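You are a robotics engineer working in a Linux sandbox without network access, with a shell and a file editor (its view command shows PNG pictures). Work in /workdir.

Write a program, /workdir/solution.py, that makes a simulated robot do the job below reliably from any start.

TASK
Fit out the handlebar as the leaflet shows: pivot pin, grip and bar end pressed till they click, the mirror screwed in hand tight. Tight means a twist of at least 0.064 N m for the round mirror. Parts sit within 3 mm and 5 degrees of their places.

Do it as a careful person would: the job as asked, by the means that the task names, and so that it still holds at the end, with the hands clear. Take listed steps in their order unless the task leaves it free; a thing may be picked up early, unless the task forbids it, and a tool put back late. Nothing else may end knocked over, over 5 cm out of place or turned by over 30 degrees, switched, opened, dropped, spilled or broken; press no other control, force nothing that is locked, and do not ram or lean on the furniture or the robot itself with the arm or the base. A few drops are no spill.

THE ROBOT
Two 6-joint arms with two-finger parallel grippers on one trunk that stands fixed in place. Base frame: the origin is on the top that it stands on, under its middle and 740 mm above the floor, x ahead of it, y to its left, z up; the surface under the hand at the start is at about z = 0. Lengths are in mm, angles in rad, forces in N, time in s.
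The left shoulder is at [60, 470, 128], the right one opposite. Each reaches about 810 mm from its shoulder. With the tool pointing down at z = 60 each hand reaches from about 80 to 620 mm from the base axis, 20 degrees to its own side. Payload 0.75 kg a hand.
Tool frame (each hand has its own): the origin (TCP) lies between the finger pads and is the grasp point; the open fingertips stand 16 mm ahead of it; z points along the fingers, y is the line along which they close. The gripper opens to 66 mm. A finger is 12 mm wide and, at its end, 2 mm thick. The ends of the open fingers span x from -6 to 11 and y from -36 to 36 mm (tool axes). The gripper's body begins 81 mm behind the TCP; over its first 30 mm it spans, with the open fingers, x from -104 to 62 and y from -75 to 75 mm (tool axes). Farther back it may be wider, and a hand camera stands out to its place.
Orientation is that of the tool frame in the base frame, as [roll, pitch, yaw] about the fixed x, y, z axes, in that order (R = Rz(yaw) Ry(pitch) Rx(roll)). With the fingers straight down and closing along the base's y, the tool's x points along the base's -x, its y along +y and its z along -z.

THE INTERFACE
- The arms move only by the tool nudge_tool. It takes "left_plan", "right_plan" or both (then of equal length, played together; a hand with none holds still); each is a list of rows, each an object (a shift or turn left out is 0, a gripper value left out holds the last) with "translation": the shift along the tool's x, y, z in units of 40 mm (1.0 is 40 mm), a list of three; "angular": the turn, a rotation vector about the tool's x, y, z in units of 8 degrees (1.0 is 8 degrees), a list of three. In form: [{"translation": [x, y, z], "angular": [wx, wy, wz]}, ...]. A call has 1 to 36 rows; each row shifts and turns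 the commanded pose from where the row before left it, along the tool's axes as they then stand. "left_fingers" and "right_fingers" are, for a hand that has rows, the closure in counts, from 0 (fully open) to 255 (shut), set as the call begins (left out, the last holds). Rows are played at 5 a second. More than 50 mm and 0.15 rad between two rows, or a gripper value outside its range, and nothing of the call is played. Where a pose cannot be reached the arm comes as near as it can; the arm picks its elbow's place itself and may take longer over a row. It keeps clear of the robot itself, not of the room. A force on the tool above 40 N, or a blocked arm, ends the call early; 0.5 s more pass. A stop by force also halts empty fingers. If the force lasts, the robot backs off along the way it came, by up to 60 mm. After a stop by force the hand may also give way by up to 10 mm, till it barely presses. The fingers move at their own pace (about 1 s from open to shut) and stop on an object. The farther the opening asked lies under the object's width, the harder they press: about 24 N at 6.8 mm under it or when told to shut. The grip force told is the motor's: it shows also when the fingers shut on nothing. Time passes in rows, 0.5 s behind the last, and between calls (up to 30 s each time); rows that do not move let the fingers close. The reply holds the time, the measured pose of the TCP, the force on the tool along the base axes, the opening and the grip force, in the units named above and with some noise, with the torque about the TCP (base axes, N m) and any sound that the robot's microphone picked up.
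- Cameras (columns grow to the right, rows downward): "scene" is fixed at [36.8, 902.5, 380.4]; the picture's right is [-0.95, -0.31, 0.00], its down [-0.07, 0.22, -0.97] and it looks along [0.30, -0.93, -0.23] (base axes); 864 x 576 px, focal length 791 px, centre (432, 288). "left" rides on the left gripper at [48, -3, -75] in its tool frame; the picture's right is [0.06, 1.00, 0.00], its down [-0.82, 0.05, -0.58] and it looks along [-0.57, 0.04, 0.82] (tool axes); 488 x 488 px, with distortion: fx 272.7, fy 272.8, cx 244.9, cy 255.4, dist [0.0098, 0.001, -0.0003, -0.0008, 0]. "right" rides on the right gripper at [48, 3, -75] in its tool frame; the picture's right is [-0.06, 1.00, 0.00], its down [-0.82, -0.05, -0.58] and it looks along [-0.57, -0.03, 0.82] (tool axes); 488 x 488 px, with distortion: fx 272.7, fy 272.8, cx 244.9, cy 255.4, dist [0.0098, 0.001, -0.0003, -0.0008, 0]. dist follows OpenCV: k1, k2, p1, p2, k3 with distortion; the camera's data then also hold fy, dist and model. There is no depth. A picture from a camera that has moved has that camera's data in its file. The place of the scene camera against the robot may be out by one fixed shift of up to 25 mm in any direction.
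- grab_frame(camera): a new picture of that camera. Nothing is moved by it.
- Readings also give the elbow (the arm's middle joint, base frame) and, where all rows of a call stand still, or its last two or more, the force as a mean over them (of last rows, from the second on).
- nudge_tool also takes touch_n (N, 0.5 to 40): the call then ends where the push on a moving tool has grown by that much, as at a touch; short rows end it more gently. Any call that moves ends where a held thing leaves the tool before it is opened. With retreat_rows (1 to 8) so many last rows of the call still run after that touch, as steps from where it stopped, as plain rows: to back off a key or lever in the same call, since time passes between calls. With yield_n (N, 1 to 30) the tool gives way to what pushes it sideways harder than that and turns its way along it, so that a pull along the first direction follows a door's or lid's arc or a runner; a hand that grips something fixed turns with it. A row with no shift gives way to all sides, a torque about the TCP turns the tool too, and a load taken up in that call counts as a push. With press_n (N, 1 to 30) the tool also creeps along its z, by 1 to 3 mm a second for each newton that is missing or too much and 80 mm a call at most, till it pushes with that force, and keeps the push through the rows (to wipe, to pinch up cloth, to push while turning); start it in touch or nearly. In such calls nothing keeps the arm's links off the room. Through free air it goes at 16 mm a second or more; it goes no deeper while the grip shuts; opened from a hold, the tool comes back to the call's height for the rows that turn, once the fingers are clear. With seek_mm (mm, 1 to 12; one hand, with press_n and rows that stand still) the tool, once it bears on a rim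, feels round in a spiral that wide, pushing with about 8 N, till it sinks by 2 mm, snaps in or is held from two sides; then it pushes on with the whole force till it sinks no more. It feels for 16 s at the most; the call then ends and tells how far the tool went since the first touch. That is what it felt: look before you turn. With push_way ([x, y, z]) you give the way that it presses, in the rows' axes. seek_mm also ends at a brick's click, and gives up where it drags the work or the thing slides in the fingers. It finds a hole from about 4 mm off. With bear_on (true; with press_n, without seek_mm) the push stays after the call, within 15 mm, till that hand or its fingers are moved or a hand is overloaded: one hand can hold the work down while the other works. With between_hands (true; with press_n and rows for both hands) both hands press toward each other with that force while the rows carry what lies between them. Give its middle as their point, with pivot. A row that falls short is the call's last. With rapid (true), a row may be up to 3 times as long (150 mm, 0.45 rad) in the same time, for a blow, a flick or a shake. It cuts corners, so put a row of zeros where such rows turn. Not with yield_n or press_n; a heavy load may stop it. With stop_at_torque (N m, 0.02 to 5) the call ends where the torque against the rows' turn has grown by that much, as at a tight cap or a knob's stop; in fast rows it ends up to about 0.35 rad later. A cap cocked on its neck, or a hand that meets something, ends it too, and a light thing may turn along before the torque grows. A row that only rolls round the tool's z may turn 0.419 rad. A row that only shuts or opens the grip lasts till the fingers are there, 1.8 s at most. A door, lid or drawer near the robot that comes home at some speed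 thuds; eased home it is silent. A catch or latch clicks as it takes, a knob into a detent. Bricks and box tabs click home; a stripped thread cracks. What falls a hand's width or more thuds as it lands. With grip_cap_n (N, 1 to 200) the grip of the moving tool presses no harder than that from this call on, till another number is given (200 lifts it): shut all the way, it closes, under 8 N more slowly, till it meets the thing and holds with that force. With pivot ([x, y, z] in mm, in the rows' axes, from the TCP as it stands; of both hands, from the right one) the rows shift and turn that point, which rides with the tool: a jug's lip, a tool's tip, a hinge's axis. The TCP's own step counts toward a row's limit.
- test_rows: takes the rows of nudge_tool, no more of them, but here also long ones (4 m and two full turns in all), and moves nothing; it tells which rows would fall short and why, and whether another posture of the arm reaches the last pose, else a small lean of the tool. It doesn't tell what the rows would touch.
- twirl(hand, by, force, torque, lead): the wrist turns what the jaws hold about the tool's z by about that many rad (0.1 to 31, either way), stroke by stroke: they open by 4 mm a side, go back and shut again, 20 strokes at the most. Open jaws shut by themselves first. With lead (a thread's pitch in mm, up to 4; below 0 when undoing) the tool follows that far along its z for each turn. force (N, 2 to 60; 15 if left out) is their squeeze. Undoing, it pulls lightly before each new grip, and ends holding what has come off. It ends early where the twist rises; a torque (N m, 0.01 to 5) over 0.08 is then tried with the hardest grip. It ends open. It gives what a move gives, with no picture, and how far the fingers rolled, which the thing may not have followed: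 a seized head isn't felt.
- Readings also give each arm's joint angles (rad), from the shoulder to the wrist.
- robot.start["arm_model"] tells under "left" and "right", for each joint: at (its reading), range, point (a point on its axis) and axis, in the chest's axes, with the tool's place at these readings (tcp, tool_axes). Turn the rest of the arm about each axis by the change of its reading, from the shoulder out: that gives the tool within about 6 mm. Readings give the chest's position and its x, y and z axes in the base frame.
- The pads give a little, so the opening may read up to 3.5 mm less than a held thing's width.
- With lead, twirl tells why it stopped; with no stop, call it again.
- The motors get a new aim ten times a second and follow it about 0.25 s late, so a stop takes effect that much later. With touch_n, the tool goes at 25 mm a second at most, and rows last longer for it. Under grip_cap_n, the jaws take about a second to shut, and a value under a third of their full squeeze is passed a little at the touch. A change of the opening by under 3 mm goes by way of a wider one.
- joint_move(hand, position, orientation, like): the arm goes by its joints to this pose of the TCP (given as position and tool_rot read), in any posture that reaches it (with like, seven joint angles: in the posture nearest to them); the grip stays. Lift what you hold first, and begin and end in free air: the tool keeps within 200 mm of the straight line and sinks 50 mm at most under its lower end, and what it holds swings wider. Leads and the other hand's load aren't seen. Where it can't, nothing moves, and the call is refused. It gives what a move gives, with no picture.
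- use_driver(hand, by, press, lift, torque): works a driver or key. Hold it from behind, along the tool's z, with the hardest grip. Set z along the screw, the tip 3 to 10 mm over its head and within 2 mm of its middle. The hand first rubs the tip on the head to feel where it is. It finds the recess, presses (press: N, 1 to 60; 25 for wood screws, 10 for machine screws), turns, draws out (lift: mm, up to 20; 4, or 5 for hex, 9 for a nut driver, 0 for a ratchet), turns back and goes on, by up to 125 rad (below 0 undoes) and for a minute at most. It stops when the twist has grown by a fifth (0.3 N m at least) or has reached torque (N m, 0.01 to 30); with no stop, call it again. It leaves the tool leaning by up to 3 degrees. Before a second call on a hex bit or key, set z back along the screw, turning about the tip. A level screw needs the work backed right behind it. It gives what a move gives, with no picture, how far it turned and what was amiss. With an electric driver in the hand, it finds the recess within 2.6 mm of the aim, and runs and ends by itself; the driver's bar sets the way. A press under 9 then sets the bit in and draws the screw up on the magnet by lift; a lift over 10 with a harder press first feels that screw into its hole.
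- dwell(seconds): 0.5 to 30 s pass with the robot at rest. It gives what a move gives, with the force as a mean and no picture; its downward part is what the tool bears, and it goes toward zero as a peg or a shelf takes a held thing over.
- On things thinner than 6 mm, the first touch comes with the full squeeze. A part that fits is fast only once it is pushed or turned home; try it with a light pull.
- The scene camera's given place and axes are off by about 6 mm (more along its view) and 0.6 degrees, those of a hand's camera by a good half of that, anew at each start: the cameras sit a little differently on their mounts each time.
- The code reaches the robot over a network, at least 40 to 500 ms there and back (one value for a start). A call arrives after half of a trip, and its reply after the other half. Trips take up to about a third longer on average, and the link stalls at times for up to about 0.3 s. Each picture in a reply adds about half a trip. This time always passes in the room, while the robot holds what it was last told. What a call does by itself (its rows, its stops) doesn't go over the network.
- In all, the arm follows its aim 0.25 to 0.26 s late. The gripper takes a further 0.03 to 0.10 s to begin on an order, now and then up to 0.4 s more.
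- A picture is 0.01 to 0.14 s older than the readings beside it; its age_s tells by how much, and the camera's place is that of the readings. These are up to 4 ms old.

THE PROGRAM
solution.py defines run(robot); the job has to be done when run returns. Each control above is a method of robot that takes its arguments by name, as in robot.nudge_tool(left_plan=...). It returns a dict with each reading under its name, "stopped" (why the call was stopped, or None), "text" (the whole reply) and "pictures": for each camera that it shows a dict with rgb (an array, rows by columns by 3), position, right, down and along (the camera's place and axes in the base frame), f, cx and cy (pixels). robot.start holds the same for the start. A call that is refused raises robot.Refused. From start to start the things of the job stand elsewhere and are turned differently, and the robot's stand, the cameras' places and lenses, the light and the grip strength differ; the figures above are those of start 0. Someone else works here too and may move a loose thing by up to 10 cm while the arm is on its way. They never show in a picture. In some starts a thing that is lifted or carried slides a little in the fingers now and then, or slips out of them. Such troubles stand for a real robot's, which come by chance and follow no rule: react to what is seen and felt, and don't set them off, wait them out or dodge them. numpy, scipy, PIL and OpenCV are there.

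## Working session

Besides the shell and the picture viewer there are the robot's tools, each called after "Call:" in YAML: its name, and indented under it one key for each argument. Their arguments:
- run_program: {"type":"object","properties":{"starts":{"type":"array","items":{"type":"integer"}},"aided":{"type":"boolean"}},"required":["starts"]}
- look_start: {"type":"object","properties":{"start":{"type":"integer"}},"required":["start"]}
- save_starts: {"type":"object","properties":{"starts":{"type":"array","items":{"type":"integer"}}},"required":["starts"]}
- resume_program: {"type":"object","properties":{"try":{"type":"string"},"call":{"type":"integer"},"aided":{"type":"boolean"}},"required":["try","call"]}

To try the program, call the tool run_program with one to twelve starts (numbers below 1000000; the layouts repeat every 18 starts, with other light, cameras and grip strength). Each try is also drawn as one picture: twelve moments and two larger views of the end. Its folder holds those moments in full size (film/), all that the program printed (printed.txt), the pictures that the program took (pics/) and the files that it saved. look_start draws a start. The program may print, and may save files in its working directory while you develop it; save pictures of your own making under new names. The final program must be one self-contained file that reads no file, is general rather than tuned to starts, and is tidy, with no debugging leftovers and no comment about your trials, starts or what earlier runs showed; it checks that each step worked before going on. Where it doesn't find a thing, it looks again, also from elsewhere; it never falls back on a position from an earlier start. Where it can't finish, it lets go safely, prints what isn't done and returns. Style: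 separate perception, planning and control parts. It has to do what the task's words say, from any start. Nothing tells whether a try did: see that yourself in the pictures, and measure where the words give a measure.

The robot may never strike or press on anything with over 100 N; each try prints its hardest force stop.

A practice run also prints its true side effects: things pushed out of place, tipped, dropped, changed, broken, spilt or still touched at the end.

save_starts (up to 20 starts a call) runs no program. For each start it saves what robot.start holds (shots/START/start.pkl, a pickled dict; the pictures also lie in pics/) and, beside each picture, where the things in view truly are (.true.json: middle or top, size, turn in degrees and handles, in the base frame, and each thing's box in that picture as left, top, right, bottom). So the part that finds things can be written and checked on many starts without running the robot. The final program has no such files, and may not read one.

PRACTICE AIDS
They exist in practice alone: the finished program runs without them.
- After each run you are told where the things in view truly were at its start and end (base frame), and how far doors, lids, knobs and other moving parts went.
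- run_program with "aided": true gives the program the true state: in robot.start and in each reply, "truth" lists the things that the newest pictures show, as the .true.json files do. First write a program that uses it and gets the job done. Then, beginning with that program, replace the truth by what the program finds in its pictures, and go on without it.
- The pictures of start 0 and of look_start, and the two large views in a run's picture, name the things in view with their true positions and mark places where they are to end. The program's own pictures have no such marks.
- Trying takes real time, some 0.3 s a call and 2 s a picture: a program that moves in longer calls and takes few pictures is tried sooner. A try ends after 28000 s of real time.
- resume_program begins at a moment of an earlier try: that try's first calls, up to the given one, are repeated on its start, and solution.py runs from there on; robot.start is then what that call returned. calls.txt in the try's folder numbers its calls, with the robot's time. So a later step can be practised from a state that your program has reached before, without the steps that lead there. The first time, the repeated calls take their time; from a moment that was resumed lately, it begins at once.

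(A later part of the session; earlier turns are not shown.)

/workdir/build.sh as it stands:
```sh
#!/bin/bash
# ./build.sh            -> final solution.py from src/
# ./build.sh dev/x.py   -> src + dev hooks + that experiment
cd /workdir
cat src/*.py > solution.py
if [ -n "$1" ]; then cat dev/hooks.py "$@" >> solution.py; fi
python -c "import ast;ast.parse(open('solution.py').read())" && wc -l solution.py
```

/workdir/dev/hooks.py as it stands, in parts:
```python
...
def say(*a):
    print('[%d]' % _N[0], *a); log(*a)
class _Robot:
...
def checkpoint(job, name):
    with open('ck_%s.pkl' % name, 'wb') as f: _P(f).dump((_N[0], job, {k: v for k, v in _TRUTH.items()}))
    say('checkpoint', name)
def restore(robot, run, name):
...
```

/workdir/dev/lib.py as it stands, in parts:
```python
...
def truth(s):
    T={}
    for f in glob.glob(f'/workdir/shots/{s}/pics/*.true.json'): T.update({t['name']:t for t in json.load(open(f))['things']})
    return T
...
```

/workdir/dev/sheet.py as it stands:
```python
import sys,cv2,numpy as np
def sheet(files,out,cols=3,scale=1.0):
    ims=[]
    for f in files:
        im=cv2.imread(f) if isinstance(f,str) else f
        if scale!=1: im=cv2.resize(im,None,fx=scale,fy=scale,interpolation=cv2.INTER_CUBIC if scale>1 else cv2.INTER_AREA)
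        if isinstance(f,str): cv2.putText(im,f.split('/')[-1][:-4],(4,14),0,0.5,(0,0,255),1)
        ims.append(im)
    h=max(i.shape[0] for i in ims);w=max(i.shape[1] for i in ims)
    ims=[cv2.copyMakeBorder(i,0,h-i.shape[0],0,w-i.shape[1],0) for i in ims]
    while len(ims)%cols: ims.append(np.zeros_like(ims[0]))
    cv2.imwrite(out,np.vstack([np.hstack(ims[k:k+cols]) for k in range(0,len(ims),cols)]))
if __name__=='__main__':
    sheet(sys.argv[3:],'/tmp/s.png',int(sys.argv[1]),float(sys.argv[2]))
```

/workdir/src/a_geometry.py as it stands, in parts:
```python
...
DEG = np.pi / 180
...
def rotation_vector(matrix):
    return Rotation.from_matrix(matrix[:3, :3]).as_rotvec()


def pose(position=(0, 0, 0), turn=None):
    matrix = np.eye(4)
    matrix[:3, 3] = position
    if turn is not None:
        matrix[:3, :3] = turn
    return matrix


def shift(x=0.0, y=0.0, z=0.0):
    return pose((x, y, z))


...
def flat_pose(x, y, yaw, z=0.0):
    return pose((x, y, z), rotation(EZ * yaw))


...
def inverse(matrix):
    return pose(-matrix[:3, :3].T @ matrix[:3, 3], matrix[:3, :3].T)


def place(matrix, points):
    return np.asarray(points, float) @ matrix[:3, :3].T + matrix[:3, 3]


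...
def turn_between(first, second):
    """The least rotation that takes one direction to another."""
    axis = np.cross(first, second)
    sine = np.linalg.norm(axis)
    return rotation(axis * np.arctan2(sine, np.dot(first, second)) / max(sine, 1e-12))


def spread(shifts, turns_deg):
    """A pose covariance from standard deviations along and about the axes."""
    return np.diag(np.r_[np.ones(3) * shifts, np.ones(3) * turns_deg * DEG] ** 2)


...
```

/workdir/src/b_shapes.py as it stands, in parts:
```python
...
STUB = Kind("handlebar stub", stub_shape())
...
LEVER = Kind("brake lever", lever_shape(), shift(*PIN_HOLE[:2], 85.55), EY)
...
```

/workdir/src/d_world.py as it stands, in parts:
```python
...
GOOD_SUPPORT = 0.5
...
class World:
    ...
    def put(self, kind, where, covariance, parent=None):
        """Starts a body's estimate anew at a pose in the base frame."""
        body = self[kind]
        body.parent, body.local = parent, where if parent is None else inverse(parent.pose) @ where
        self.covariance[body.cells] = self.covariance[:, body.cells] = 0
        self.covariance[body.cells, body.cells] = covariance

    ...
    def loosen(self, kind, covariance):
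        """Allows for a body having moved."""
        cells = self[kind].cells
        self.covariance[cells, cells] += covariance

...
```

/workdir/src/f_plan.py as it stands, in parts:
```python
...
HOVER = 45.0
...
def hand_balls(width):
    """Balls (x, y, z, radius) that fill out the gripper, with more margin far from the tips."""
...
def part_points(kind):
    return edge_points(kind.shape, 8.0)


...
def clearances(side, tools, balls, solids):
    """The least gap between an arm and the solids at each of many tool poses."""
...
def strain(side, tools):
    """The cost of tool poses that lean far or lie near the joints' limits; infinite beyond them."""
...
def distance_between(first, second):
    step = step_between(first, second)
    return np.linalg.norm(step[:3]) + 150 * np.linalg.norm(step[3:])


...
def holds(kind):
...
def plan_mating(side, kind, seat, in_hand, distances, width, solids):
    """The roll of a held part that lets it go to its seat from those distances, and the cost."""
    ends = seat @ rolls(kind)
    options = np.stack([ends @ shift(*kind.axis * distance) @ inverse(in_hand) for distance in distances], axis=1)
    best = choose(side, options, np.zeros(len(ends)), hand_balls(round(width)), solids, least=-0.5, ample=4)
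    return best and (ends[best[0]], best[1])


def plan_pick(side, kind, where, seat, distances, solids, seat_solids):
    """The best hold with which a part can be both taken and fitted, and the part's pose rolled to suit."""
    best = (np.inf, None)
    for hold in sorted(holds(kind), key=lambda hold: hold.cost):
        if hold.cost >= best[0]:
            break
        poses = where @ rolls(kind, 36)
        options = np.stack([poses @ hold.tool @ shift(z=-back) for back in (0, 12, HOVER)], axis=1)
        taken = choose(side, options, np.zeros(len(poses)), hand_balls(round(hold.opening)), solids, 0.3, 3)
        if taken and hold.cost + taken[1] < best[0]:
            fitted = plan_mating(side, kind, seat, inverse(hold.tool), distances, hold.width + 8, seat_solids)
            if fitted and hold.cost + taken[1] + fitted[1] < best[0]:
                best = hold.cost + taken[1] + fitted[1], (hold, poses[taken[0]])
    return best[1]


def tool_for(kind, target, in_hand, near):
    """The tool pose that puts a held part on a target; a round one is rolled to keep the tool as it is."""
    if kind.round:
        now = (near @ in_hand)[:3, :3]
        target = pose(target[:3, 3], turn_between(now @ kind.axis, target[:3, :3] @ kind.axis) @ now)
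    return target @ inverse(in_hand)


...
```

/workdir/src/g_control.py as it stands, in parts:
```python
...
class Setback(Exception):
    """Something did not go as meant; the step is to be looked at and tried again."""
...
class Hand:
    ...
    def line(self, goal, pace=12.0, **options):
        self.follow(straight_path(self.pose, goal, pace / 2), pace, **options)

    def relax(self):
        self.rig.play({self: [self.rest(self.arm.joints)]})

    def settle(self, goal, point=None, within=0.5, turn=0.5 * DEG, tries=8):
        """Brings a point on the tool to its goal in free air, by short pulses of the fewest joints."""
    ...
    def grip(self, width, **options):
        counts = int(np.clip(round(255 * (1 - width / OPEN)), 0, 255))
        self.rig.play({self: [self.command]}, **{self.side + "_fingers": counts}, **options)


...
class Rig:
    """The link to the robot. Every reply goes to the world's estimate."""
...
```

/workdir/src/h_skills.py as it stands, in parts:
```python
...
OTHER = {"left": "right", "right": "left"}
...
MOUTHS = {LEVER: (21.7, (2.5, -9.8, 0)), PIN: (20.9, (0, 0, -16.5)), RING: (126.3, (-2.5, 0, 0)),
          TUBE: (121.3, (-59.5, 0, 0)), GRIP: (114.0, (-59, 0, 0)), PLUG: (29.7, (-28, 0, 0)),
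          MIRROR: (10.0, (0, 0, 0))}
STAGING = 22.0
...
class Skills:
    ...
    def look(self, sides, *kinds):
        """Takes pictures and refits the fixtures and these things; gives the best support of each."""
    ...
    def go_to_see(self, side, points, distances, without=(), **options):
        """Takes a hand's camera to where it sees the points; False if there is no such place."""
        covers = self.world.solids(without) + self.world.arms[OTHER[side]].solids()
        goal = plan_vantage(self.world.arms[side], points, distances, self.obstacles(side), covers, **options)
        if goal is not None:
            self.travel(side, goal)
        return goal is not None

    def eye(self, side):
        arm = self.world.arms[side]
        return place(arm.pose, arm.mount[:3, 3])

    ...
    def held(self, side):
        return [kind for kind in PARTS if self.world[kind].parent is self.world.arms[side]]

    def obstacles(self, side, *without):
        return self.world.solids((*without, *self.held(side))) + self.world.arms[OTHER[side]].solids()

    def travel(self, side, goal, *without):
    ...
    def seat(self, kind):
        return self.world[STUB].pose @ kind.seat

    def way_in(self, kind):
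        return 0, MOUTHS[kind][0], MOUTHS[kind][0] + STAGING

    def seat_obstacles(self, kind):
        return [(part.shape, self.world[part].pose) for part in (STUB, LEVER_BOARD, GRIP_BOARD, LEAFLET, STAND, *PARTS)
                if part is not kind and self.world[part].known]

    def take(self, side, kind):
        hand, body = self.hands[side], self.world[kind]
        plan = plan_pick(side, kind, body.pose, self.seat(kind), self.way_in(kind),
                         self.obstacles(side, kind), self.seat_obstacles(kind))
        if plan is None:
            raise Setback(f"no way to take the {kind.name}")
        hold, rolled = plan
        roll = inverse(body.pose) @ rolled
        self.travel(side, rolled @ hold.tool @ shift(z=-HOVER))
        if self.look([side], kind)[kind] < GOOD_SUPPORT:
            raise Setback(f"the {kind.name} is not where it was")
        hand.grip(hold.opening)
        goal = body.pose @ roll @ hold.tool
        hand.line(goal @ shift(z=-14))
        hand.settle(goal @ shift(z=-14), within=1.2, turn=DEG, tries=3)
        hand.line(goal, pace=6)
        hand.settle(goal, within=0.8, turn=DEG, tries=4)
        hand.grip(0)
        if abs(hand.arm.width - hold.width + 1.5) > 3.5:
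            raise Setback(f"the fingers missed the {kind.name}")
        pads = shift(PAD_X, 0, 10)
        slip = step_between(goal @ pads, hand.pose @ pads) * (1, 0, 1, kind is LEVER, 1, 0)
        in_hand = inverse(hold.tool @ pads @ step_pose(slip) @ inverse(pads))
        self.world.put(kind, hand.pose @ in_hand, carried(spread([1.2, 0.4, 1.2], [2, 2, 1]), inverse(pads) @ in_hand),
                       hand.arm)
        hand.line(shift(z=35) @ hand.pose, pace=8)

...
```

Call:
run_program:
  starts: [10]
  aided: true

```text
start 10: the program ran to its end; ended at 76 s after 35 calls; force stops 0; side effects: none; picture: runs/010_start10/film.png
truly, at the start (base frame, mm): handlebar stub middle [328.0, -48.0, 57.0], turned -90.0 degrees; brake lever middle [141.0, 172.0, 6.0], turned -70.0 degrees; blue thrust ring middle [181.0, -341.0, 30.0], turned -35.0 degrees; throttle tube middle [271.0, -372.0, 31.0], turned -53.0 degrees; pivot pin middle [453.0, 64.0, 17.0], turned 176.0 degrees; hand grip middle [351.0, -343.0, 35.0], turned 118.0 degrees; red bar end middle [215.0, -437.0, 29.0], turned 110.0 degrees; round mirror middle [387.0, 296.0, 95.0], turned -89.0 degrees; lever board middle [301.0, 294.0, 17.0], turned -89.0 degrees; grip board middle [290.0, -365.0, 12.0], turned -70.0 degrees; teal t-shirt middle [213.0, 732.0, 40.0], its own corners (two of the hem, then the upper outer ends) [[278.0, 752.0, 6.0], [266.0, 762.0, 6.0], [298.0, 727.0, 5.0], [249.0, 847.0, 44.0]], the middle of its top edge [165.0, 764.0, 80.0], 12% lying open; washing basket middle [343.0, 734.0, 43.0], turned -90.0 degrees; teal t-shirt middle [465.0, 742.0, 38.0], its own corners (two of the hem, then the upper outer ends) [[337.0, 791.0, 6.0], [407.0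, 634.0, 6.0], [484.0, 661.0, 18.0], [428.0, 795.0, 5.0]], the middle of its top edge [508.0, 660.0, 8.0], 13% lying open
truly, at the end (base frame, mm): handlebar stub middle [259.0, -17.0, 57.0], turned -80.0 degrees; brake lever middle [136.0, 171.0, 6.0], turned -76.0 degrees; blue thrust ring middle [181.0, -341.0, 30.0], turned -35.0 degrees; throttle tube middle [271.0, -372.0, 31.0], turned -53.0 degrees; pivot pin middle [453.0, 64.0, 17.0], turned 176.0 degrees; hand grip middle [351.0, -343.0, 35.0], turned 118.0 degrees; red bar end middle [215.0, -437.0, 29.0], turned 110.0 degrees; round mirror middle [387.0, 296.0, 95.0], turned -89.0 degrees; grip board middle [290.0, -365.0, 12.0], turned -70.0 degrees; lever board middle [301.0, 294.0, 17.0], turned -89.0 degrees; teal t-shirt middle [213.0, 732.0, 40.0], its own corners (two of the hem, then the upper outer ends) [[278.0, 752.0, 6.0], [266.0, 762.0, 6.0], [298.0, 727.0, 5.0], [249.0, 847.0, 44.0]], the middle of its top edge [165.0, 764.0, 80.0], 12% lying open
[12] checkpoint survey
[12] {'left': (array([-119.64,    0.  ,   96.43]), array([ 0.17,  0.  , -0.98]), array([-0.98,  0.  , -0.17])), 'right': (array([59.66,  0.  , 91.99]), array([-0.17,  0.  , -0.98]), array([-0.98,  0.  ,  0.17]))}
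[23] left lag [ 7.08 -3.09  0.61] F [ 12.3 -17.6  -5.8] w 39.8 e [-10.92 -27.09  17.74  -7.31   9.37  -7.4 ] tau [ 1.27  2.   -4.71  0.34 -3.66  0.07]
[23] right lag [ 9.94 -3.35  0.6 ] F [10.4  5.8 -6.5] w 21.8 e [ 20.42 -18.34   4.69  14.54   8.29   7.77] tau [-2.68  2.64 -1.08 -1.33 -1.81 -0.16]
[24] [('handlebar stub', [259.0, -17.0, 57.0], -80.0, 0)]
[33] [('handlebar stub', [259.0, -17.0, 57.0], -80.0, 0)] [259.02 -17.69] -79.96978075597349
[35] checkpoint slid
```

View /workdir/runs/010_start10/film.png

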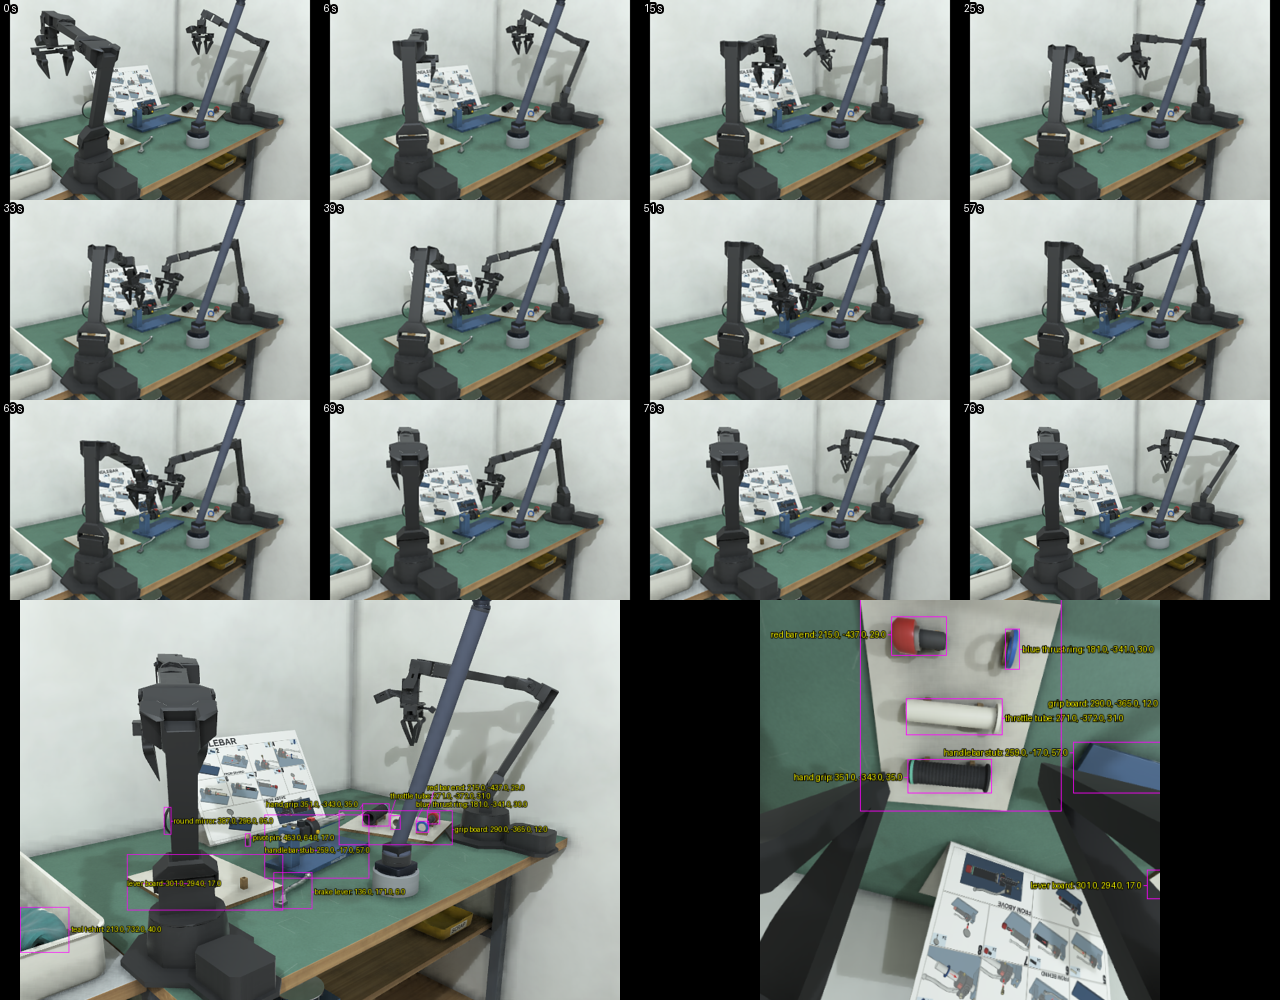

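```bash
cd /workdir && cat runs/010_start10/log.txt; cat runs/010_start10/calls.txt | tr '\n' ';'
```

```text
[7 9s]   see 007_l handlebar stub sup 0.78 n 40 moved [ -0.9  -3.  -15.8] [ 0.8  1.5 -2.8]
[7 9s]   see 007_r handlebar stub sup 0.70 n 93 moved [ -1.  -10.8   3.8] [-1.8  2.3  1.6]
[7 9s]   see 007_l lever board sup 0.92 n 225 moved [-10.1  -5.    8.7] [0.3 0.1 0.8]
[7 10s]   see 007_r grip board sup 0.99 n 146 moved [ 1.7 -6.2  9. ] [-0.4 -2.1 -1.6]
[12 16s]   see 012_l handlebar stub sup 0.80 n 423 moved [-1.3  3.3 -2.7] [0.3 0.4 0.5]
[12 17s]   see 012_r handlebar stub sup 0.80 n 463 moved [ 1.4  1.5 -2.7] [-0.1 -0.5  0.1]
[12 17s]   see 012_l lever board sup 0.93 n 150 moved [ 2.8  1.5 -0.5] [ 0.   0.  -0.3]
[12 17s]   see 012_r lever board sup 0.96 n 124 moved [0.4 1.2 0.5] [ 0.1  0.1 -0.2]
[12 17s]   see 012_l grip board sup 0.95 n 70 moved [0.5 0.9 0.3] [-0.  -0.   0.1]
[12 17s]   see 012_r grip board sup 0.86 n 114 moved [0.5 0.2 0.3] [ 0. -0.  0.]
[12 17s]   see 012_l brake lever sup 0.78 n 98 moved [-0.3 -0.5  0.1] [-2.8  1.6  1.2]
[12 17s]   see 012_l pivot pin sup 0.76 n 19 moved [ 0.5 -0.1  0. ] [-0. -0. -0.]
[12 17s]   see 012_r pivot pin sup 0.79 n 19 moved [-0.1  0.3  0.3] [-0. -0.  0.]
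[12 17s] checkpoint survey
[12 17s] {'left': (array([-119.64,    0.  ,   96.43]), array([ 0.17,  0.  , -0.98]), array([-0.98,  0.  , -0.17])), 'right': (array([59.66,  0.  , 91.99]), array([-0.17,  0.  , -0.98]), array([-0.98,  0.  ,  0.17]))}
[17 28s]   see 017_l handlebar stub sup 0.78 n 651 moved [ 0.6 -9.1  3.5] [-0.5  0.1 -0.8]
[17 28s]   see 017_r handlebar stub sup 0.83 n 259 moved [-0.4 -2.  -0.3] [-0.1 -0.1  0.4]
[17 28s]   see 017_l grip board sup 0.91 n 102 moved [-0.4 -0.8 -0.6] [ 0.   0.1 -0.1]
[17 29s]   see 017_r grip board sup 0.93 n 154 moved [0.4 0.2 1.2] [-0.2 -0.1  0.1]
[18 30s]   settle left True 0 from [0.2 0.8 0.9] [ 0.   0.  -0.1] to [0.2 0.8 0.9] [ 0.   0.  -0.1] trim [0. 0. 0. 0. 0. 0.]
[19 32s]   settle right True 0 from [-0.8  0.4  0.1] [-0.1 -0.   0.1] to [-0.8  0.4  0.1] [-0.1 -0.   0.1] trim [0. 0. 0. 0. 0. 0.]
[23 42s] left lag [ 7.08 -3.09  0.61] F [ 12.3 -17.6  -5.8] w 39.8 e [-10.92 -27.09  17.74  -7.31   9.37  -7.4 ] tau [ 1.27  2.   -4.71  0.34 -3.66  0.07]
[23 42s] right lag [ 9.94 -3.35  0.6 ] F [10.4  5.8 -6.5] w 21.8 e [ 20.42 -18.34   4.69  14.54   8.29   7.77] tau [-2.68  2.64 -1.08 -1.33 -1.81 -0.16]
[24 43s] [('handlebar stub', [259.0, -17.0, 57.0], -80.0, 0)]
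[33 54s]   see 033_l handlebar stub sup 0.80 n 633 moved [ 4.5  7.7 -0.2] [ 0.   0.  -0.1]
[33 54s]   see 033_r handlebar stub sup 0.88 n 260 moved [-0.2  1.1 -0.7] [ 0.2 -0.1  0.1]
[33 54s]   see 033_l grip board sup 0.95 n 101 moved [-0.1 -0.2  0. ] [-0. -0. -0.]
[33 54s]   see 033_r grip board sup 0.91 n 159 moved [ 0.1 -0.4 -0. ] [-0.1  0.   0. ]
[33 54s] [('handlebar stub', [259.0, -17.0, 57.0], -80.0, 0)] [259.02 -17.69] -79.96978075597349
[35 61s] checkpoint slid
1 1.9 s joint_move;2 4.8 s nudge_tool;3 5.9 s joint_move;4 8.5 s nudge_tool;5 9.9 s dwell;6 10.3 s grab_frame;7 10.9 s grab_frame;8 14.8 s nudge_tool;9 17.3 s nudge_tool;10 18.7 s dwell;11 19.0 s grab_frame;12 19.6 s grab_frame;13 24.5 s nudge_tool;14 32.9 s nudge_tool;15 34.3 s dwell;16 34.6 s grab_frame;17 35.2 s grab_frame;18 38.9 s nudge_tool;19 41.2 s nudge_tool;20 43.4 s nudge_tool;21 45.0 s nudge_tool;22 49.4 s nudge_tool;23 51.3 s dwell;24 51.7 s grab_frame;25 53.0 s nudge_tool;26 54.0 s nudge_tool;27 55.5 s nudge_tool;28 57.2 s nudge_tool;29 59.5 s nudge_tool;30 61.8 s nudge_tool;31 63.1 s dwell;32 63.5 s grab_frame;33 64.1 s grab_frame;34 69.2 s nudge_tool;35 75.9 s nudge_tool;
```

```bash
cd /workdir
cat >> src/h_skills.py <<'EOF'
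    # ---- fitting ---------------------------------------------------------------------

    def offset(self, kind):
        """How far a part is from its seat along its axis, and how far its leading end is off that axis."""
        tip = np.array(MOUTHS[kind][1])
        miss = place(inverse(self.seat(kind)) @ self.world[kind].pose, tip) - tip
        return miss @ kind.axis, miss - (miss @ kind.axis) * kind.axis

    def tool_at(self, side, kind, distance, aside=(0, 0, 0)):
        target = self.seat(kind) @ shift(*kind.axis * distance + aside)
        return tool_for(kind, target, self.world[kind].local, self.hands[side].pose)

    def present(self, side, kind):
        """Brings a held part before its seat, where the cameras of both hands see it."""
        hand, in_hand, (mouth, tip) = self.hands[side], self.world[kind].local, MOUTHS[kind]
        plan = plan_mating(side, kind, self.seat(kind), in_hand, self.way_in(kind), hand.arm.width + 8,
                           self.seat_obstacles(kind))
        if plan is None:
            raise Setback(f"the {kind.name} cannot be fitted as it is held")
        self.travel(side, plan[0] @ shift(*kind.axis * (mouth + STAGING)) @ inverse(in_hand))
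        around = np.vstack([np.eye(3), -np.eye(3)]) * 14
        points = place(self.seat(kind), tip + kind.axis * (mouth + 12) + around)
        self.go_to_see(OTHER[side], points, (130, 160, 200), height=25, unlike=[self.eye(side)], without=[kind])

    def line_up(self, side, kind, gap):
        hand, (mouth, tip) = self.hands[side], MOUTHS[kind]
        for _ in range(4):
            if self.look([side, OTHER[side]], kind)[kind] < GOOD_SUPPORT:
                raise Setback(f"the {kind.name} is not seen in the hand")
            distance, aside = self.offset(kind)
            if abs(distance - mouth - gap) < 2 and np.linalg.norm(aside) < 0.5:
                return
            goal = self.tool_at(side, kind, mouth + gap)
            if distance_between(hand.pose, goal) > 4:
                hand.line(goal, pace=6)
            hand.settle(goal, place(self.seat(kind), tip + kind.axis * mouth), within=0.4)

    def advance(self, side, kind, distance, force=0.0, pace=4.0):
        hand = self.hands[side]
        hand.line(self.tool_at(side, kind, distance), pace, force=-force * self.seat(kind)[:3, :3] @ kind.axis)
        return self.offset(kind)[0]


EOF
python - <<'EOF'
import re
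p='/workdir/dev/hooks.py'; s=open(p).read()
s+='''
_DATA = []
_play = Rig.play
def _my_play(self, aims, **o):
    try: _play(self, aims, **o)
    finally:
        for h in aims:
            if h.command_known: _DATA.append((h.side, h.command, h.arm.reading, h.arm.force, h.arm.torque))
        pickle.dump(_DATA, open('joints.pkl', 'wb'))
Rig.play = _my_play
def state(job, side, kind, note=''):
    d, a = job.offset(kind); rel = inverse(job.seat(kind)) @ job.world[kind].pose
    ang = rotation_vector(turn_between(kind.axis, rel[:3, :3] @ kind.axis)) if kind.round else rotation_vector(rel)
    arm = job.hands[side].arm
    say(note, kind.name, 'd %.1f' % d, 'aside', a.round(1), 'ang', (ang / DEG).round(1), 'F', (job.seat(kind)[:3, :3].T @ arm.force).round(0), 'w', arm.width)
def true_state(job, kind):
    n = [k for k in _TRUTH if kind.name in k]
    s = _TRUTH['handlebar stub']; S = flat_pose(*s['centre'][:2], s['yaw'] * DEG)
    for k in n: t = _TRUTH[k]; say('  TRUE', k, place(inverse(S), t['centre']).round(1), 'yaw', round(t['yaw'] - s['yaw'], 1), 'tilt', t.get('tilt'), 'stub', s['centre'], s['yaw'])
'''
open(p,'w').write(s)
EOF
cat > dev/x2.py <<'EOF'
def run(robot):
    robot = _Robot(robot); job = restore(robot, '010_start10', 'slid'); w = job.world
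    w.loosen(LEVER, spread([5, 5, .5], [1, 1, 5]))
    side, kind = 'left', LEVER; hand = job.hands[side]
    job.take(side, kind); say('width', hand.arm.width)
    job.present(side, kind); job.line_up(side, kind, 10); state(job, side, kind); job.line_up(side, kind, 3); state(job, side, kind)
    checkpoint(job, 'lined')
    for d in (16, 8, 0):
        job.advance(side, kind, d); state(job, side, kind, 'to %d' % d)
    job.advance(side, kind, 0, 5); state(job, side, kind, 'push')
    job.look(['left', 'right'], kind); state(job, side, kind, 'seen'); true_state(job, kind)
    hand.relax(); state(job, side, kind, 'relaxed')
    hand.grip(hand.arm.width + 14); w.put(kind, w[kind].pose, spread(1.5, 2), w[STUB])
    hand.line(hand.pose @ shift(z=-HOVER), pace=8)
    job.look(['left', 'right'], kind); state(job, side, kind, 'released'); true_state(job, kind)
    checkpoint(job, 'lever')
EOF
./build.sh dev/x2.py
```

```text
1684 solution.py
```

Call:
resume_program:
  try: "010_start10"
  call: 35
  aided: true

```text
start 10: the program crashed; ended at 76 s after 0 calls; force stops 0; side effects: none; picture: runs/011_start10/film.png
truly, at the start (base frame, mm): handlebar stub middle [328.0, -48.0, 57.0], turned -90.0 degrees; brake lever middle [141.0, 172.0, 6.0], turned -70.0 degrees; blue thrust ring middle [181.0, -341.0, 30.0], turned -35.0 degrees; throttle tube middle [271.0, -372.0, 31.0], turned -53.0 degrees; pivot pin middle [453.0, 64.0, 17.0], turned 176.0 degrees; hand grip middle [351.0, -343.0, 35.0], turned 118.0 degrees; red bar end middle [215.0, -437.0, 29.0], turned 110.0 degrees; round mirror middle [387.0, 296.0, 95.0], turned -89.0 degrees; lever board middle [301.0, 294.0, 17.0], turned -89.0 degrees; grip board middle [290.0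, -365.0, 12.0], turned -70.0 degrees; teal t-shirt middle [213.0, 732.0, 40.0], its own corners (two of the hem, then the upper outer ends) [[278.0, 752.0, 6.0], [266.0, 762.0, 6.0], [298.0, 727.0, 5.0], [249.0, 847.0, 44.0]], the middle of its top edge [165.0, 764.0, 80.0], 12% lying open; washing basket middle [343.0, 734.0, 43.0], turned -90.0 degrees; teal t-shirt middle [465.0, 742.0, 38.0], its own corners (two of the hem, then the upper outer ends) [[337.0, 791.0, 6.0], [407.0, 634.0, 6.0], [484.0, 661.0, 18.0], [428.0, 795.0, 5.0]], the middle of its top edge [508.0, 660.0, 8.0], 13% lying open
truly, at the end (base frame, mm): handlebar stub middle [259.0, -17.0, 57.0], turned -80.0 degrees; brake lever middle [136.0, 171.0, 6.0], turned -76.0 degrees; blue thrust ring middle [181.0, -341.0, 30.0], turned -35.0 degrees; throttle tube middle [271.0, -372.0, 31.0], turned -53.0 degrees; pivot pin middle [453.0, 64.0, 17.0], turned 176.0 degrees; hand grip middle [351.0, -343.0, 35.0], turned 118.0 degrees; red bar end middle [215.0, -437.0, 29.0], turned 110.0 degrees; round mirror middle [387.0, 296.0, 95.0], turned -89.0 degrees; grip board middle [290.0, -365.0, 12.0], turned -70.0 degrees; lever board middle [301.0, 294.0, 17.0], turned -89.0 degrees; teal t-shirt middle [213.0, 732.0, 40.0], its own corners (two of the hem, then the upper outer ends) [[278.0, 752.0, 6.0], [266.0, 762.0, 6.0], [298.0, 727.0, 5.0], [249.0, 847.0, 44.0]], the middle of its top edge [165.0, 764.0, 80.0], 12% lying open
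Traceback (most recent call last):
  File "solution.py", line 1673, in run
    job.take(side, kind); say('width', hand.arm.width)
    ~~~~~~~~^^^^^^^^^^^^
  File "solution.py", line 1487, in take
    raise Setback(f"no way to take the {kind.name}")
<run_path>.Setback: no way to take the brake lever
```

```bash
cd /workdir && cat >> dev/lib.py <<'EOF'
def load_ck(run,name):
    class U(pickle.Unpickler):
        def persistent_load(s,p):
            if p[0]=='kind': return next(k for k in globals().values() if isinstance(k,Kind) and k.name==p[1])
            return None if p[0]=='robot' else globals()[p[1]]
    return U(open('/workdir/runs/%s/ck_%s.pkl'%(run,name),'rb')).load()[1]
EOF
cat > /tmp/t1.py <<'EOF'
exec(open('/workdir/dev/lib.py').read())
job=load_ck('010_start10','slid'); w=job.world; side='left'; kind=LEVER
print(w[LEVER].pose)
for hold in sorted(holds(kind),key=lambda h:h.cost)[:30]:
    t=np.array([w[kind].pose@hold.tool@shift(z=-b) for b in (0,12,HOVER)])
    t2=np.array([job.seat(kind)@shift(*kind.axis*d)@hold.tool for d in job.way_in(kind)])
    print(hold.tool[:3,3],hold.tool[:3,2],hold.tool[0,0].round(1),strain(side,t),clearances(side,t,hand_balls(round(hold.opening)),job.obstacles(side,kind)),strain(side,t2),clearances(side,t2,hand_balls(16),job.seat_obstacles(kind)))
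EOF
python /tmp/t1.py
```

```text
[[  0.36   0.93   0.06 102.42]
 [ -0.93   0.36  -0.01 235.96]
 [ -0.03  -0.05   1.     6.08]
 [  0.     0.     0.     1.  ]]
[58.5 22.5 12. ] [ 0.  0. -1.] 1.0 [inf inf inf] [-1.55  3.52 34.72] [0.66 0.51 0.35] [21.64 37.81 40.  ]
[65.5 22.5 12. ] [ 0.  0. -1.] -1.0 [0. 0. 0.] [-2.09  2.2  34.61] [0. 0. 0.] [19.8  38.15 40.  ]
[58.5  26.6  11.28] [ 0.   -0.34 -0.94] 1.0 [0.26 0.26 0.26] [-6.2  -0.87 26.58] [0.35 0.34 1.01] [25.94 40.   40.  ]
[65.5  26.6  11.28] [ 0.   -0.34 -0.94] -1.0 [0.2  0.19 0.19] [-14.61  -4.04  24.38] [0.14 0.63  inf] [25.38 40.   40.  ]
[58.5  18.4  11.28] [ 0.    0.34 -0.94] 1.0 [0.18 0.18 0.18] [-4.98  6.48 37.99] [inf inf inf] [12.16 22.87 25.81]
[65.5  18.4  11.28] [ 0.    0.34 -0.94] -1.0 [0.11 0.11 0.11] [-5.11  6.35 37.86] [0.14 0.14 0.14] [ 8.37 22.16 26.78]
[55.51 22.5  10.69] [ 0.26  0.   -0.97] 1.0 [inf inf inf] [-2.5   4.09 33.21] [0.42 0.24 0.14] [20.36 28.74 40.  ]
[62.27 22.5  12.5 ] [ 0.26  0.   -0.97] -1.0 [0.21 0.06 0.06] [-2.47  3.45 33.66] [0.07 0.07 0.07] [17.89 32.27 40.  ]
[61.73 22.5  12.5 ] [-0.26  0.   -0.97] 1.0 [inf inf inf] [-2.7   2.56 17.77] [inf inf inf] [23.8 40.  40. ]
[68.49 22.5  10.69] [-0.26  0.   -0.97] -1.0 [0.09 0.09 0.09] [-12.19  -7.85  14.18] [inf inf inf] [23.87 40.   40.  ]
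[55.7  26.6   9.99] [ 0.24 -0.34 -0.91] 1.0 [0.35 0.34 0.32] [-7.07  0.13 24.59] [0.28 0.28 0.28] [25.41 37.11 40.  ]
[62.46 26.6  11.8 ] [ 0.24 -0.34 -0.91] -1.0 [0.3  0.29 0.27] [-6.42 -0.32 25.24] [0.22 0.22 0.22] [24.33 38.57 40.  ]
[61.54 26.6  11.8 ] [-0.24 -0.34 -0.91] 1.0 [0.9  0.93 0.99] [-6.58 -2.66 -2.55] [inf inf inf] [27.12 40.   40.  ]
[68.3  26.6   9.99] [-0.24 -0.34 -0.91] -1.0 [0.26 0.26 0.26] [-43.78 -35.49  -7.82] [inf inf inf] [27.15 40.   40.  ]
[55.7  18.4   9.99] [ 0.24  0.34 -0.91] 1.0 [0.25 0.24 0.24] [-5.85  5.31 35.99] [inf inf inf] [ 6.84 17.86 18.04]
[62.46 18.4  11.8 ] [ 0.24  0.34 -0.91] -1.0 [0.2  0.19 0.18] [-5.37  5.78 36.47] [0.21 0.2  0.2 ] [ 4.24 18.14 19.84]
[61.54 18.4  11.8 ] [-0.24  0.34 -0.91] 1.0 [0.88 0.9  0.94] [-5.53  5.46 34.2 ] [1.2  1.02 0.82] [15.37 26.4  33.42]
[68.3  18.4   9.99] [-0.24  0.34 -0.91] -1.0 [0.18 0.18 0.18] [-5.98  5.01 31.4 ] [0.32 0.55 0.87] [14.96 25.48 35.03]
[74.5 22.4 12. ] [ 0.  0. -1.] 1.0 [inf inf inf] [-2.02  2.4  34.51] [0.7  0.55 0.4 ] [29.41 40.   40.  ]
[81.5 22.4 12. ] [ 0.  0. -1.] -1.0 [0. 0. 0.] [-2.08  3.02 34.64] [0.   0.   0.31] [30.46 40.   40.  ]
[74.5  26.5  11.28] [ 0.   -0.34 -0.94] 1.0 [0.26 0.26 0.26] [-6.65 -0.68 20.91] [0.61  inf  inf] [36.39 40.   40.  ]
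[81.5  26.5  11.28] [ 0.   -0.34 -0.94] -1.0 [0.2  0.19 0.19] [-20.43  -9.45  20.2 ] [0.97  inf  inf] [36.6 40.  40. ]
[74.5  18.3  11.28] [ 0.    0.34 -0.94] 1.0 [0.18 0.18 0.21] [-5.43  6.03 37.54] [inf inf inf] [18.44 25.12 29.36]
[81.5  18.3  11.28] [ 0.    0.34 -0.94] -1.0 [0.11 0.11 0.11] [-5.56  5.89 37.41] [0.14 0.14 0.14] [19.61 27.99 32.29]
[71.51 22.4  10.69] [ 0.26  0.   -0.97] 1.0 [inf inf inf] [-2.95  0.11 32.12] [0.49 0.32 0.16] [21.69 40.   40.  ]
[78.27 22.4  12.5 ] [ 0.26  0.   -0.97] -1.0 [0.17 0.06 0.06] [-2.92  2.01 32.27] [0.07 0.07 0.07] [21.88 36.91 40.  ]
[77.73 22.4  12.5 ] [-0.26  0.   -0.97] 1.0 [inf inf inf] [-3.15  4.65 14.01] [inf inf inf] [30.94 40.   40.  ]
[84.49 22.4  10.69] [-0.26  0.   -0.97] -1.0 [0.09 0.09 0.09] [-11.05  -5.37  10.69] [inf inf inf] [31.77 40.   40.  ]
[71.7  26.5   9.99] [ 0.24 -0.34 -0.91] 1.0 [0.34 0.34 0.33] [-7.52 -2.5  24.14] [0.28 0.28 0.28] [30.82 40.   40.  ]
[78.46 26.5  11.8 ] [ 0.24 -0.34 -0.91] -1.0 [0.3  0.29 0.27] [-6.87 -2.45 24.79] [0.22 0.22 0.22] [31.68 40.   40.  ]
```

```bash
cd /workdir && python - <<'EOF'
exec(open('/workdir/dev/lib.py').read())
T=truth(0)
for n,t in T.items():
    if 'shirt' not in n: print(n,{k:v for k,v in t.items() if k not in('name','box')})
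EOF
python - <<'EOF'
p='/workdir/src/h_skills.py'; s=open(p).read()
old=s[s.index("    def take(self, side, kind):"):s.index("        hand.grip(hold.opening)")]
new='''    def study(self, side, kind, unlike=()):
        """Has a close look at a thing that is not held."""
        points = place(self.world[kind].pose, part_points(kind))
        self.go_to_see(side, points[::len(points) // 24 + 1], (170, 200, 240), without=[kind], unlike=unlike)
        return self.look([side], kind)[kind] >= GOOD_SUPPORT

    def hover(self, side, kind):
        """Puts the open hand over a part; gives the hold and the tool pose for it."""
        body = self.world[kind]
        for _ in range(3):
            seen = body.pose
            plan = plan_pick(side, kind, seen, self.seat(kind), self.way_in(kind),
                             self.obstacles(side, kind), self.seat_obstacles(kind))
            if plan is None:
                raise Setback(f"no way to take the {kind.name}")
            hold, rolled = plan
            self.travel(side, rolled @ hold.tool @ shift(z=-HOVER))
            if self.look([side], kind)[kind] < GOOD_SUPPORT:
                raise Setback(f"the {kind.name} is not where it was")
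            goal = body.pose @ inverse(seen) @ rolled @ hold.tool
            if distance_between(goal, rolled @ hold.tool) < 8:
                return hold, goal
        raise Setback(f"the {kind.name} does not stay put")

    def take(self, side, kind):
        hand = self.hands[side]
        hold, goal = self.hover(side, kind)
'''
s=s.replace(old,new).replace("        goal = body.pose @ roll @ hold.tool\n","")
open(p,'w').write(s)
p='/workdir/dev/x2.py'; s=open(p).read()
s=s.replace("    job.take(side","    job.study(side, kind); say(w[kind].pose); job.take(side").replace("spread([5, 5, .5], [1, 1, 5])","spread([5, 5, 2], [4, 2, 5])")
open(p,'w').write(s)
p='/workdir/src/f_plan.py'; s=open(p).read()
s=s.replace("hand_balls(round(hold.opening)), solids, 0.3, 3)","hand_balls(round(hold.opening)), solids, -0.5, 3)")
open(p,'w').write(s)
EOF
./build.sh dev/x2.py
```

```text
handlebar stub {'centre': [308.0, -34.0, 57.0], 'size': [280.0, 120.0, 113.0], 'yaw': 89.0, 'tilt': 0, 'foot_top_z': [0.0, 113.0]}
brake lever {'centre': [171.0, 174.0, 6.0], 'size': [163.0, 48.0, 16.0], 'yaw': 118.0, 'tilt': 1, 'foot_top_z': [-4.0, 16.0]}
blue thrust ring {'centre': [230.0, -299.0, 30.0], 'size': [36.0, 36.0, 5.0], 'yaw': -61.0, 'tilt': 90, 'foot_top_z': [12.0, 48.0]}
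throttle tube {'centre': [297.0, -367.0, 31.0], 'size': [38.0, 38.0, 119.0], 'yaw': -80.0, 'tilt': 90, 'foot_top_z': [12.0, 50.0]}
pivot pin {'centre': [323.0, 168.0, 17.0], 'size': [13.0, 13.0, 33.0], 'yaw': 3.0, 'tilt': 0, 'foot_top_z': [0.0, 33.0]}
hand grip {'centre': [381.0, -376.0, 35.0], 'size': [44.0, 44.0, 118.0], 'yaw': 91.0, 'tilt': 90, 'foot_top_z': [13.0, 57.0]}
red bar end {'centre': [217.0, -400.0, 29.0], 'size': [31.0, 31.0, 56.0], 'yaw': 83.0, 'tilt': 91, 'foot_top_z': [13.0, 45.0]}
round mirror {'centre': [384.0, 302.0, 95.0], 'size': [84.0, 20.0, 165.0], 'yaw': -77.0, 'tilt': 0, 'foot_top_z': [12.0, 177.0]}
grip board {'centre': [317.0, -370.0, 12.0], 'size': [220.0, 280.0, 23.0], 'yaw': -97.0, 'tilt': 0, 'foot_top_z': [0.0, 23.0]}
lever board {'centre': [300.0, 283.0, 17.0], 'size': [220.0, 280.0, 33.0], 'yaw': -77.0, 'tilt': 0, 'foot_top_z': [0.0, 33.0]}
washing basket {'centre': [343.0, 734.0, 43.0], 'size': [285.0, 510.0, 85.0], 'yaw': -90.0, 'tilt': 0, 'foot_top_z': [0.0, 85.0]}
1699 solution.py
```

Call:
resume_program:
  try: "010_start10"
  call: 35
  aided: true

```text
start 10: the program ran to its end; ended at 221 s after 91 calls; force stops 0; side effects: none; picture: runs/012_start10/film.png
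truly, at the start (base frame, mm): handlebar stub middle [328.0, -48.0, 57.0], turned -90.0 degrees; brake lever middle [141.0, 172.0, 6.0], turned -70.0 degrees; blue thrust ring middle [181.0, -341.0, 30.0], turned -35.0 degrees; throttle tube middle [271.0, -372.0, 31.0], turned -53.0 degrees; pivot pin middle [453.0, 64.0, 17.0], turned 176.0 degrees; hand grip middle [351.0, -343.0, 35.0], turned 118.0 degrees; red bar end middle [215.0, -437.0, 29.0], turned 110.0 degrees; round mirror middle [387.0, 296.0, 95.0], turned -89.0 degrees; lever board middle [301.0, 294.0, 17.0], turned -89.0 degrees; grip board middle [290.0, -365.0, 12.0], turned -70.0 degrees; teal t-shirt middle [213.0, 732.0, 40.0], its own corners (two of the hem, then the upper outer ends) [[278.0, 752.0, 6.0], [266.0, 762.0, 6.0], [298.0, 727.0, 5.0], [249.0, 847.0, 44.0]], the middle of its top edge [165.0, 764.0, 80.0], 12% lying open; washing basket middle [343.0, 734.0, 43.0], turned -90.0 degrees; teal t-shirt middle [465.0, 742.0, 38.0], its own corners (two of the hem, then the upper outer ends) [[337.0, 791.0, 6.0], [407.0, 634.0, 6.0], [484.0, 661.0, 18.0], [428.0, 795.0, 5.0]], the middle of its top edge [508.0, 660.0, 8.0], 13% lying open
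truly, at the end (base frame, mm): handlebar stub middle [259.0, -17.0, 57.0], turned -80.0 degrees; brake lever middle [306.0, -11.0, 82.0], turned -83.0 degrees; blue thrust ring middle [181.0, -341.0, 30.0], turned -35.0 degrees; throttle tube middle [271.0, -372.0, 31.0], turned -53.0 degrees; pivot pin middle [453.0, 64.0, 17.0], turned 176.0 degrees; hand grip middle [351.0, -343.0, 35.0], turned 118.0 degrees; red bar end middle [215.0, -437.0, 29.0], turned 110.0 degrees; round mirror middle [387.0, 296.0, 95.0], turned -89.0 degrees; handlebar leaflet middle [601.0, -67.0, 133.0], turned -91.0 degrees; lever board middle [301.0, 294.0, 17.0], turned -89.0 degrees; grip board middle [290.0, -365.0, 12.0], turned -70.0 degrees
[38] [[  0.28   0.96   0.03 103.98]
 [ -0.96   0.28   0.03 238.83]
 [  0.02  -0.04   1.     5.93]
 [  0.     0.     0.     1.  ]]
[48] width 8.6
[87]  brake lever d 31.5 aside [-0.4  0.  -0.2] ang [ 0.3 -0.1  0.1] F [9. 4. 1.] w 8.6
[113]  brake lever d 25.0 aside [ 0.2  0.  -0.3] ang [ 0.7 -0.1  0.3] F [ 3.  1. -1.] w 8.6
[113] checkpoint lined
[114] to 16 brake lever d 16.7 aside [0.5 0.  0.4] ang [ 0.3 -0.2  0. ] F [14.  5.  1.] w 8.6
[115] to 8 brake lever d 8.4 aside [0.6 0.  0.9] ang [ 0.2 -0.2 -0. ] F [14.  6.  1.] w 8.6
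[116] to 0 brake lever d 1.0 aside [0.8 0.  1. ] ang [ 0.2 -0.2 -0. ] F [13.  6. -0.] w 8.6
[117] push brake lever d -0.7 aside [0.6 0.  1.8] ang [-0.4 -0.3 -0.6] F [ 0.  6. -4.] w 8.6
[120] seen brake lever d -0.6 aside [0.7 0.  2. ] ang [-0.7 -0.4 -0.8] F [ 3.  6. -3.] w 8.6
[120]   TRUE brake lever [ 2.1 46.3 87. ] yaw -4.0 tilt 1 stub [259.0, -17.0, 57.0] -80.0
[121] relaxed brake lever d 0.3 aside [0.1 0.  2.7] ang [-0.6 -0.4 -1.1] F [-2.  0. -3.] w 8.6
[126] released brake lever d 1.4 aside [0.7 0.  0.2] ang [ 1.   2.4 -1.6] F [4. 1. 1.] w 22.6
[126]   TRUE brake lever [ 2.3 47.3 82. ] yaw -3.0 tilt 2 stub [259.0, -17.0, 57.0] -80.0
[126] checkpoint lever
```

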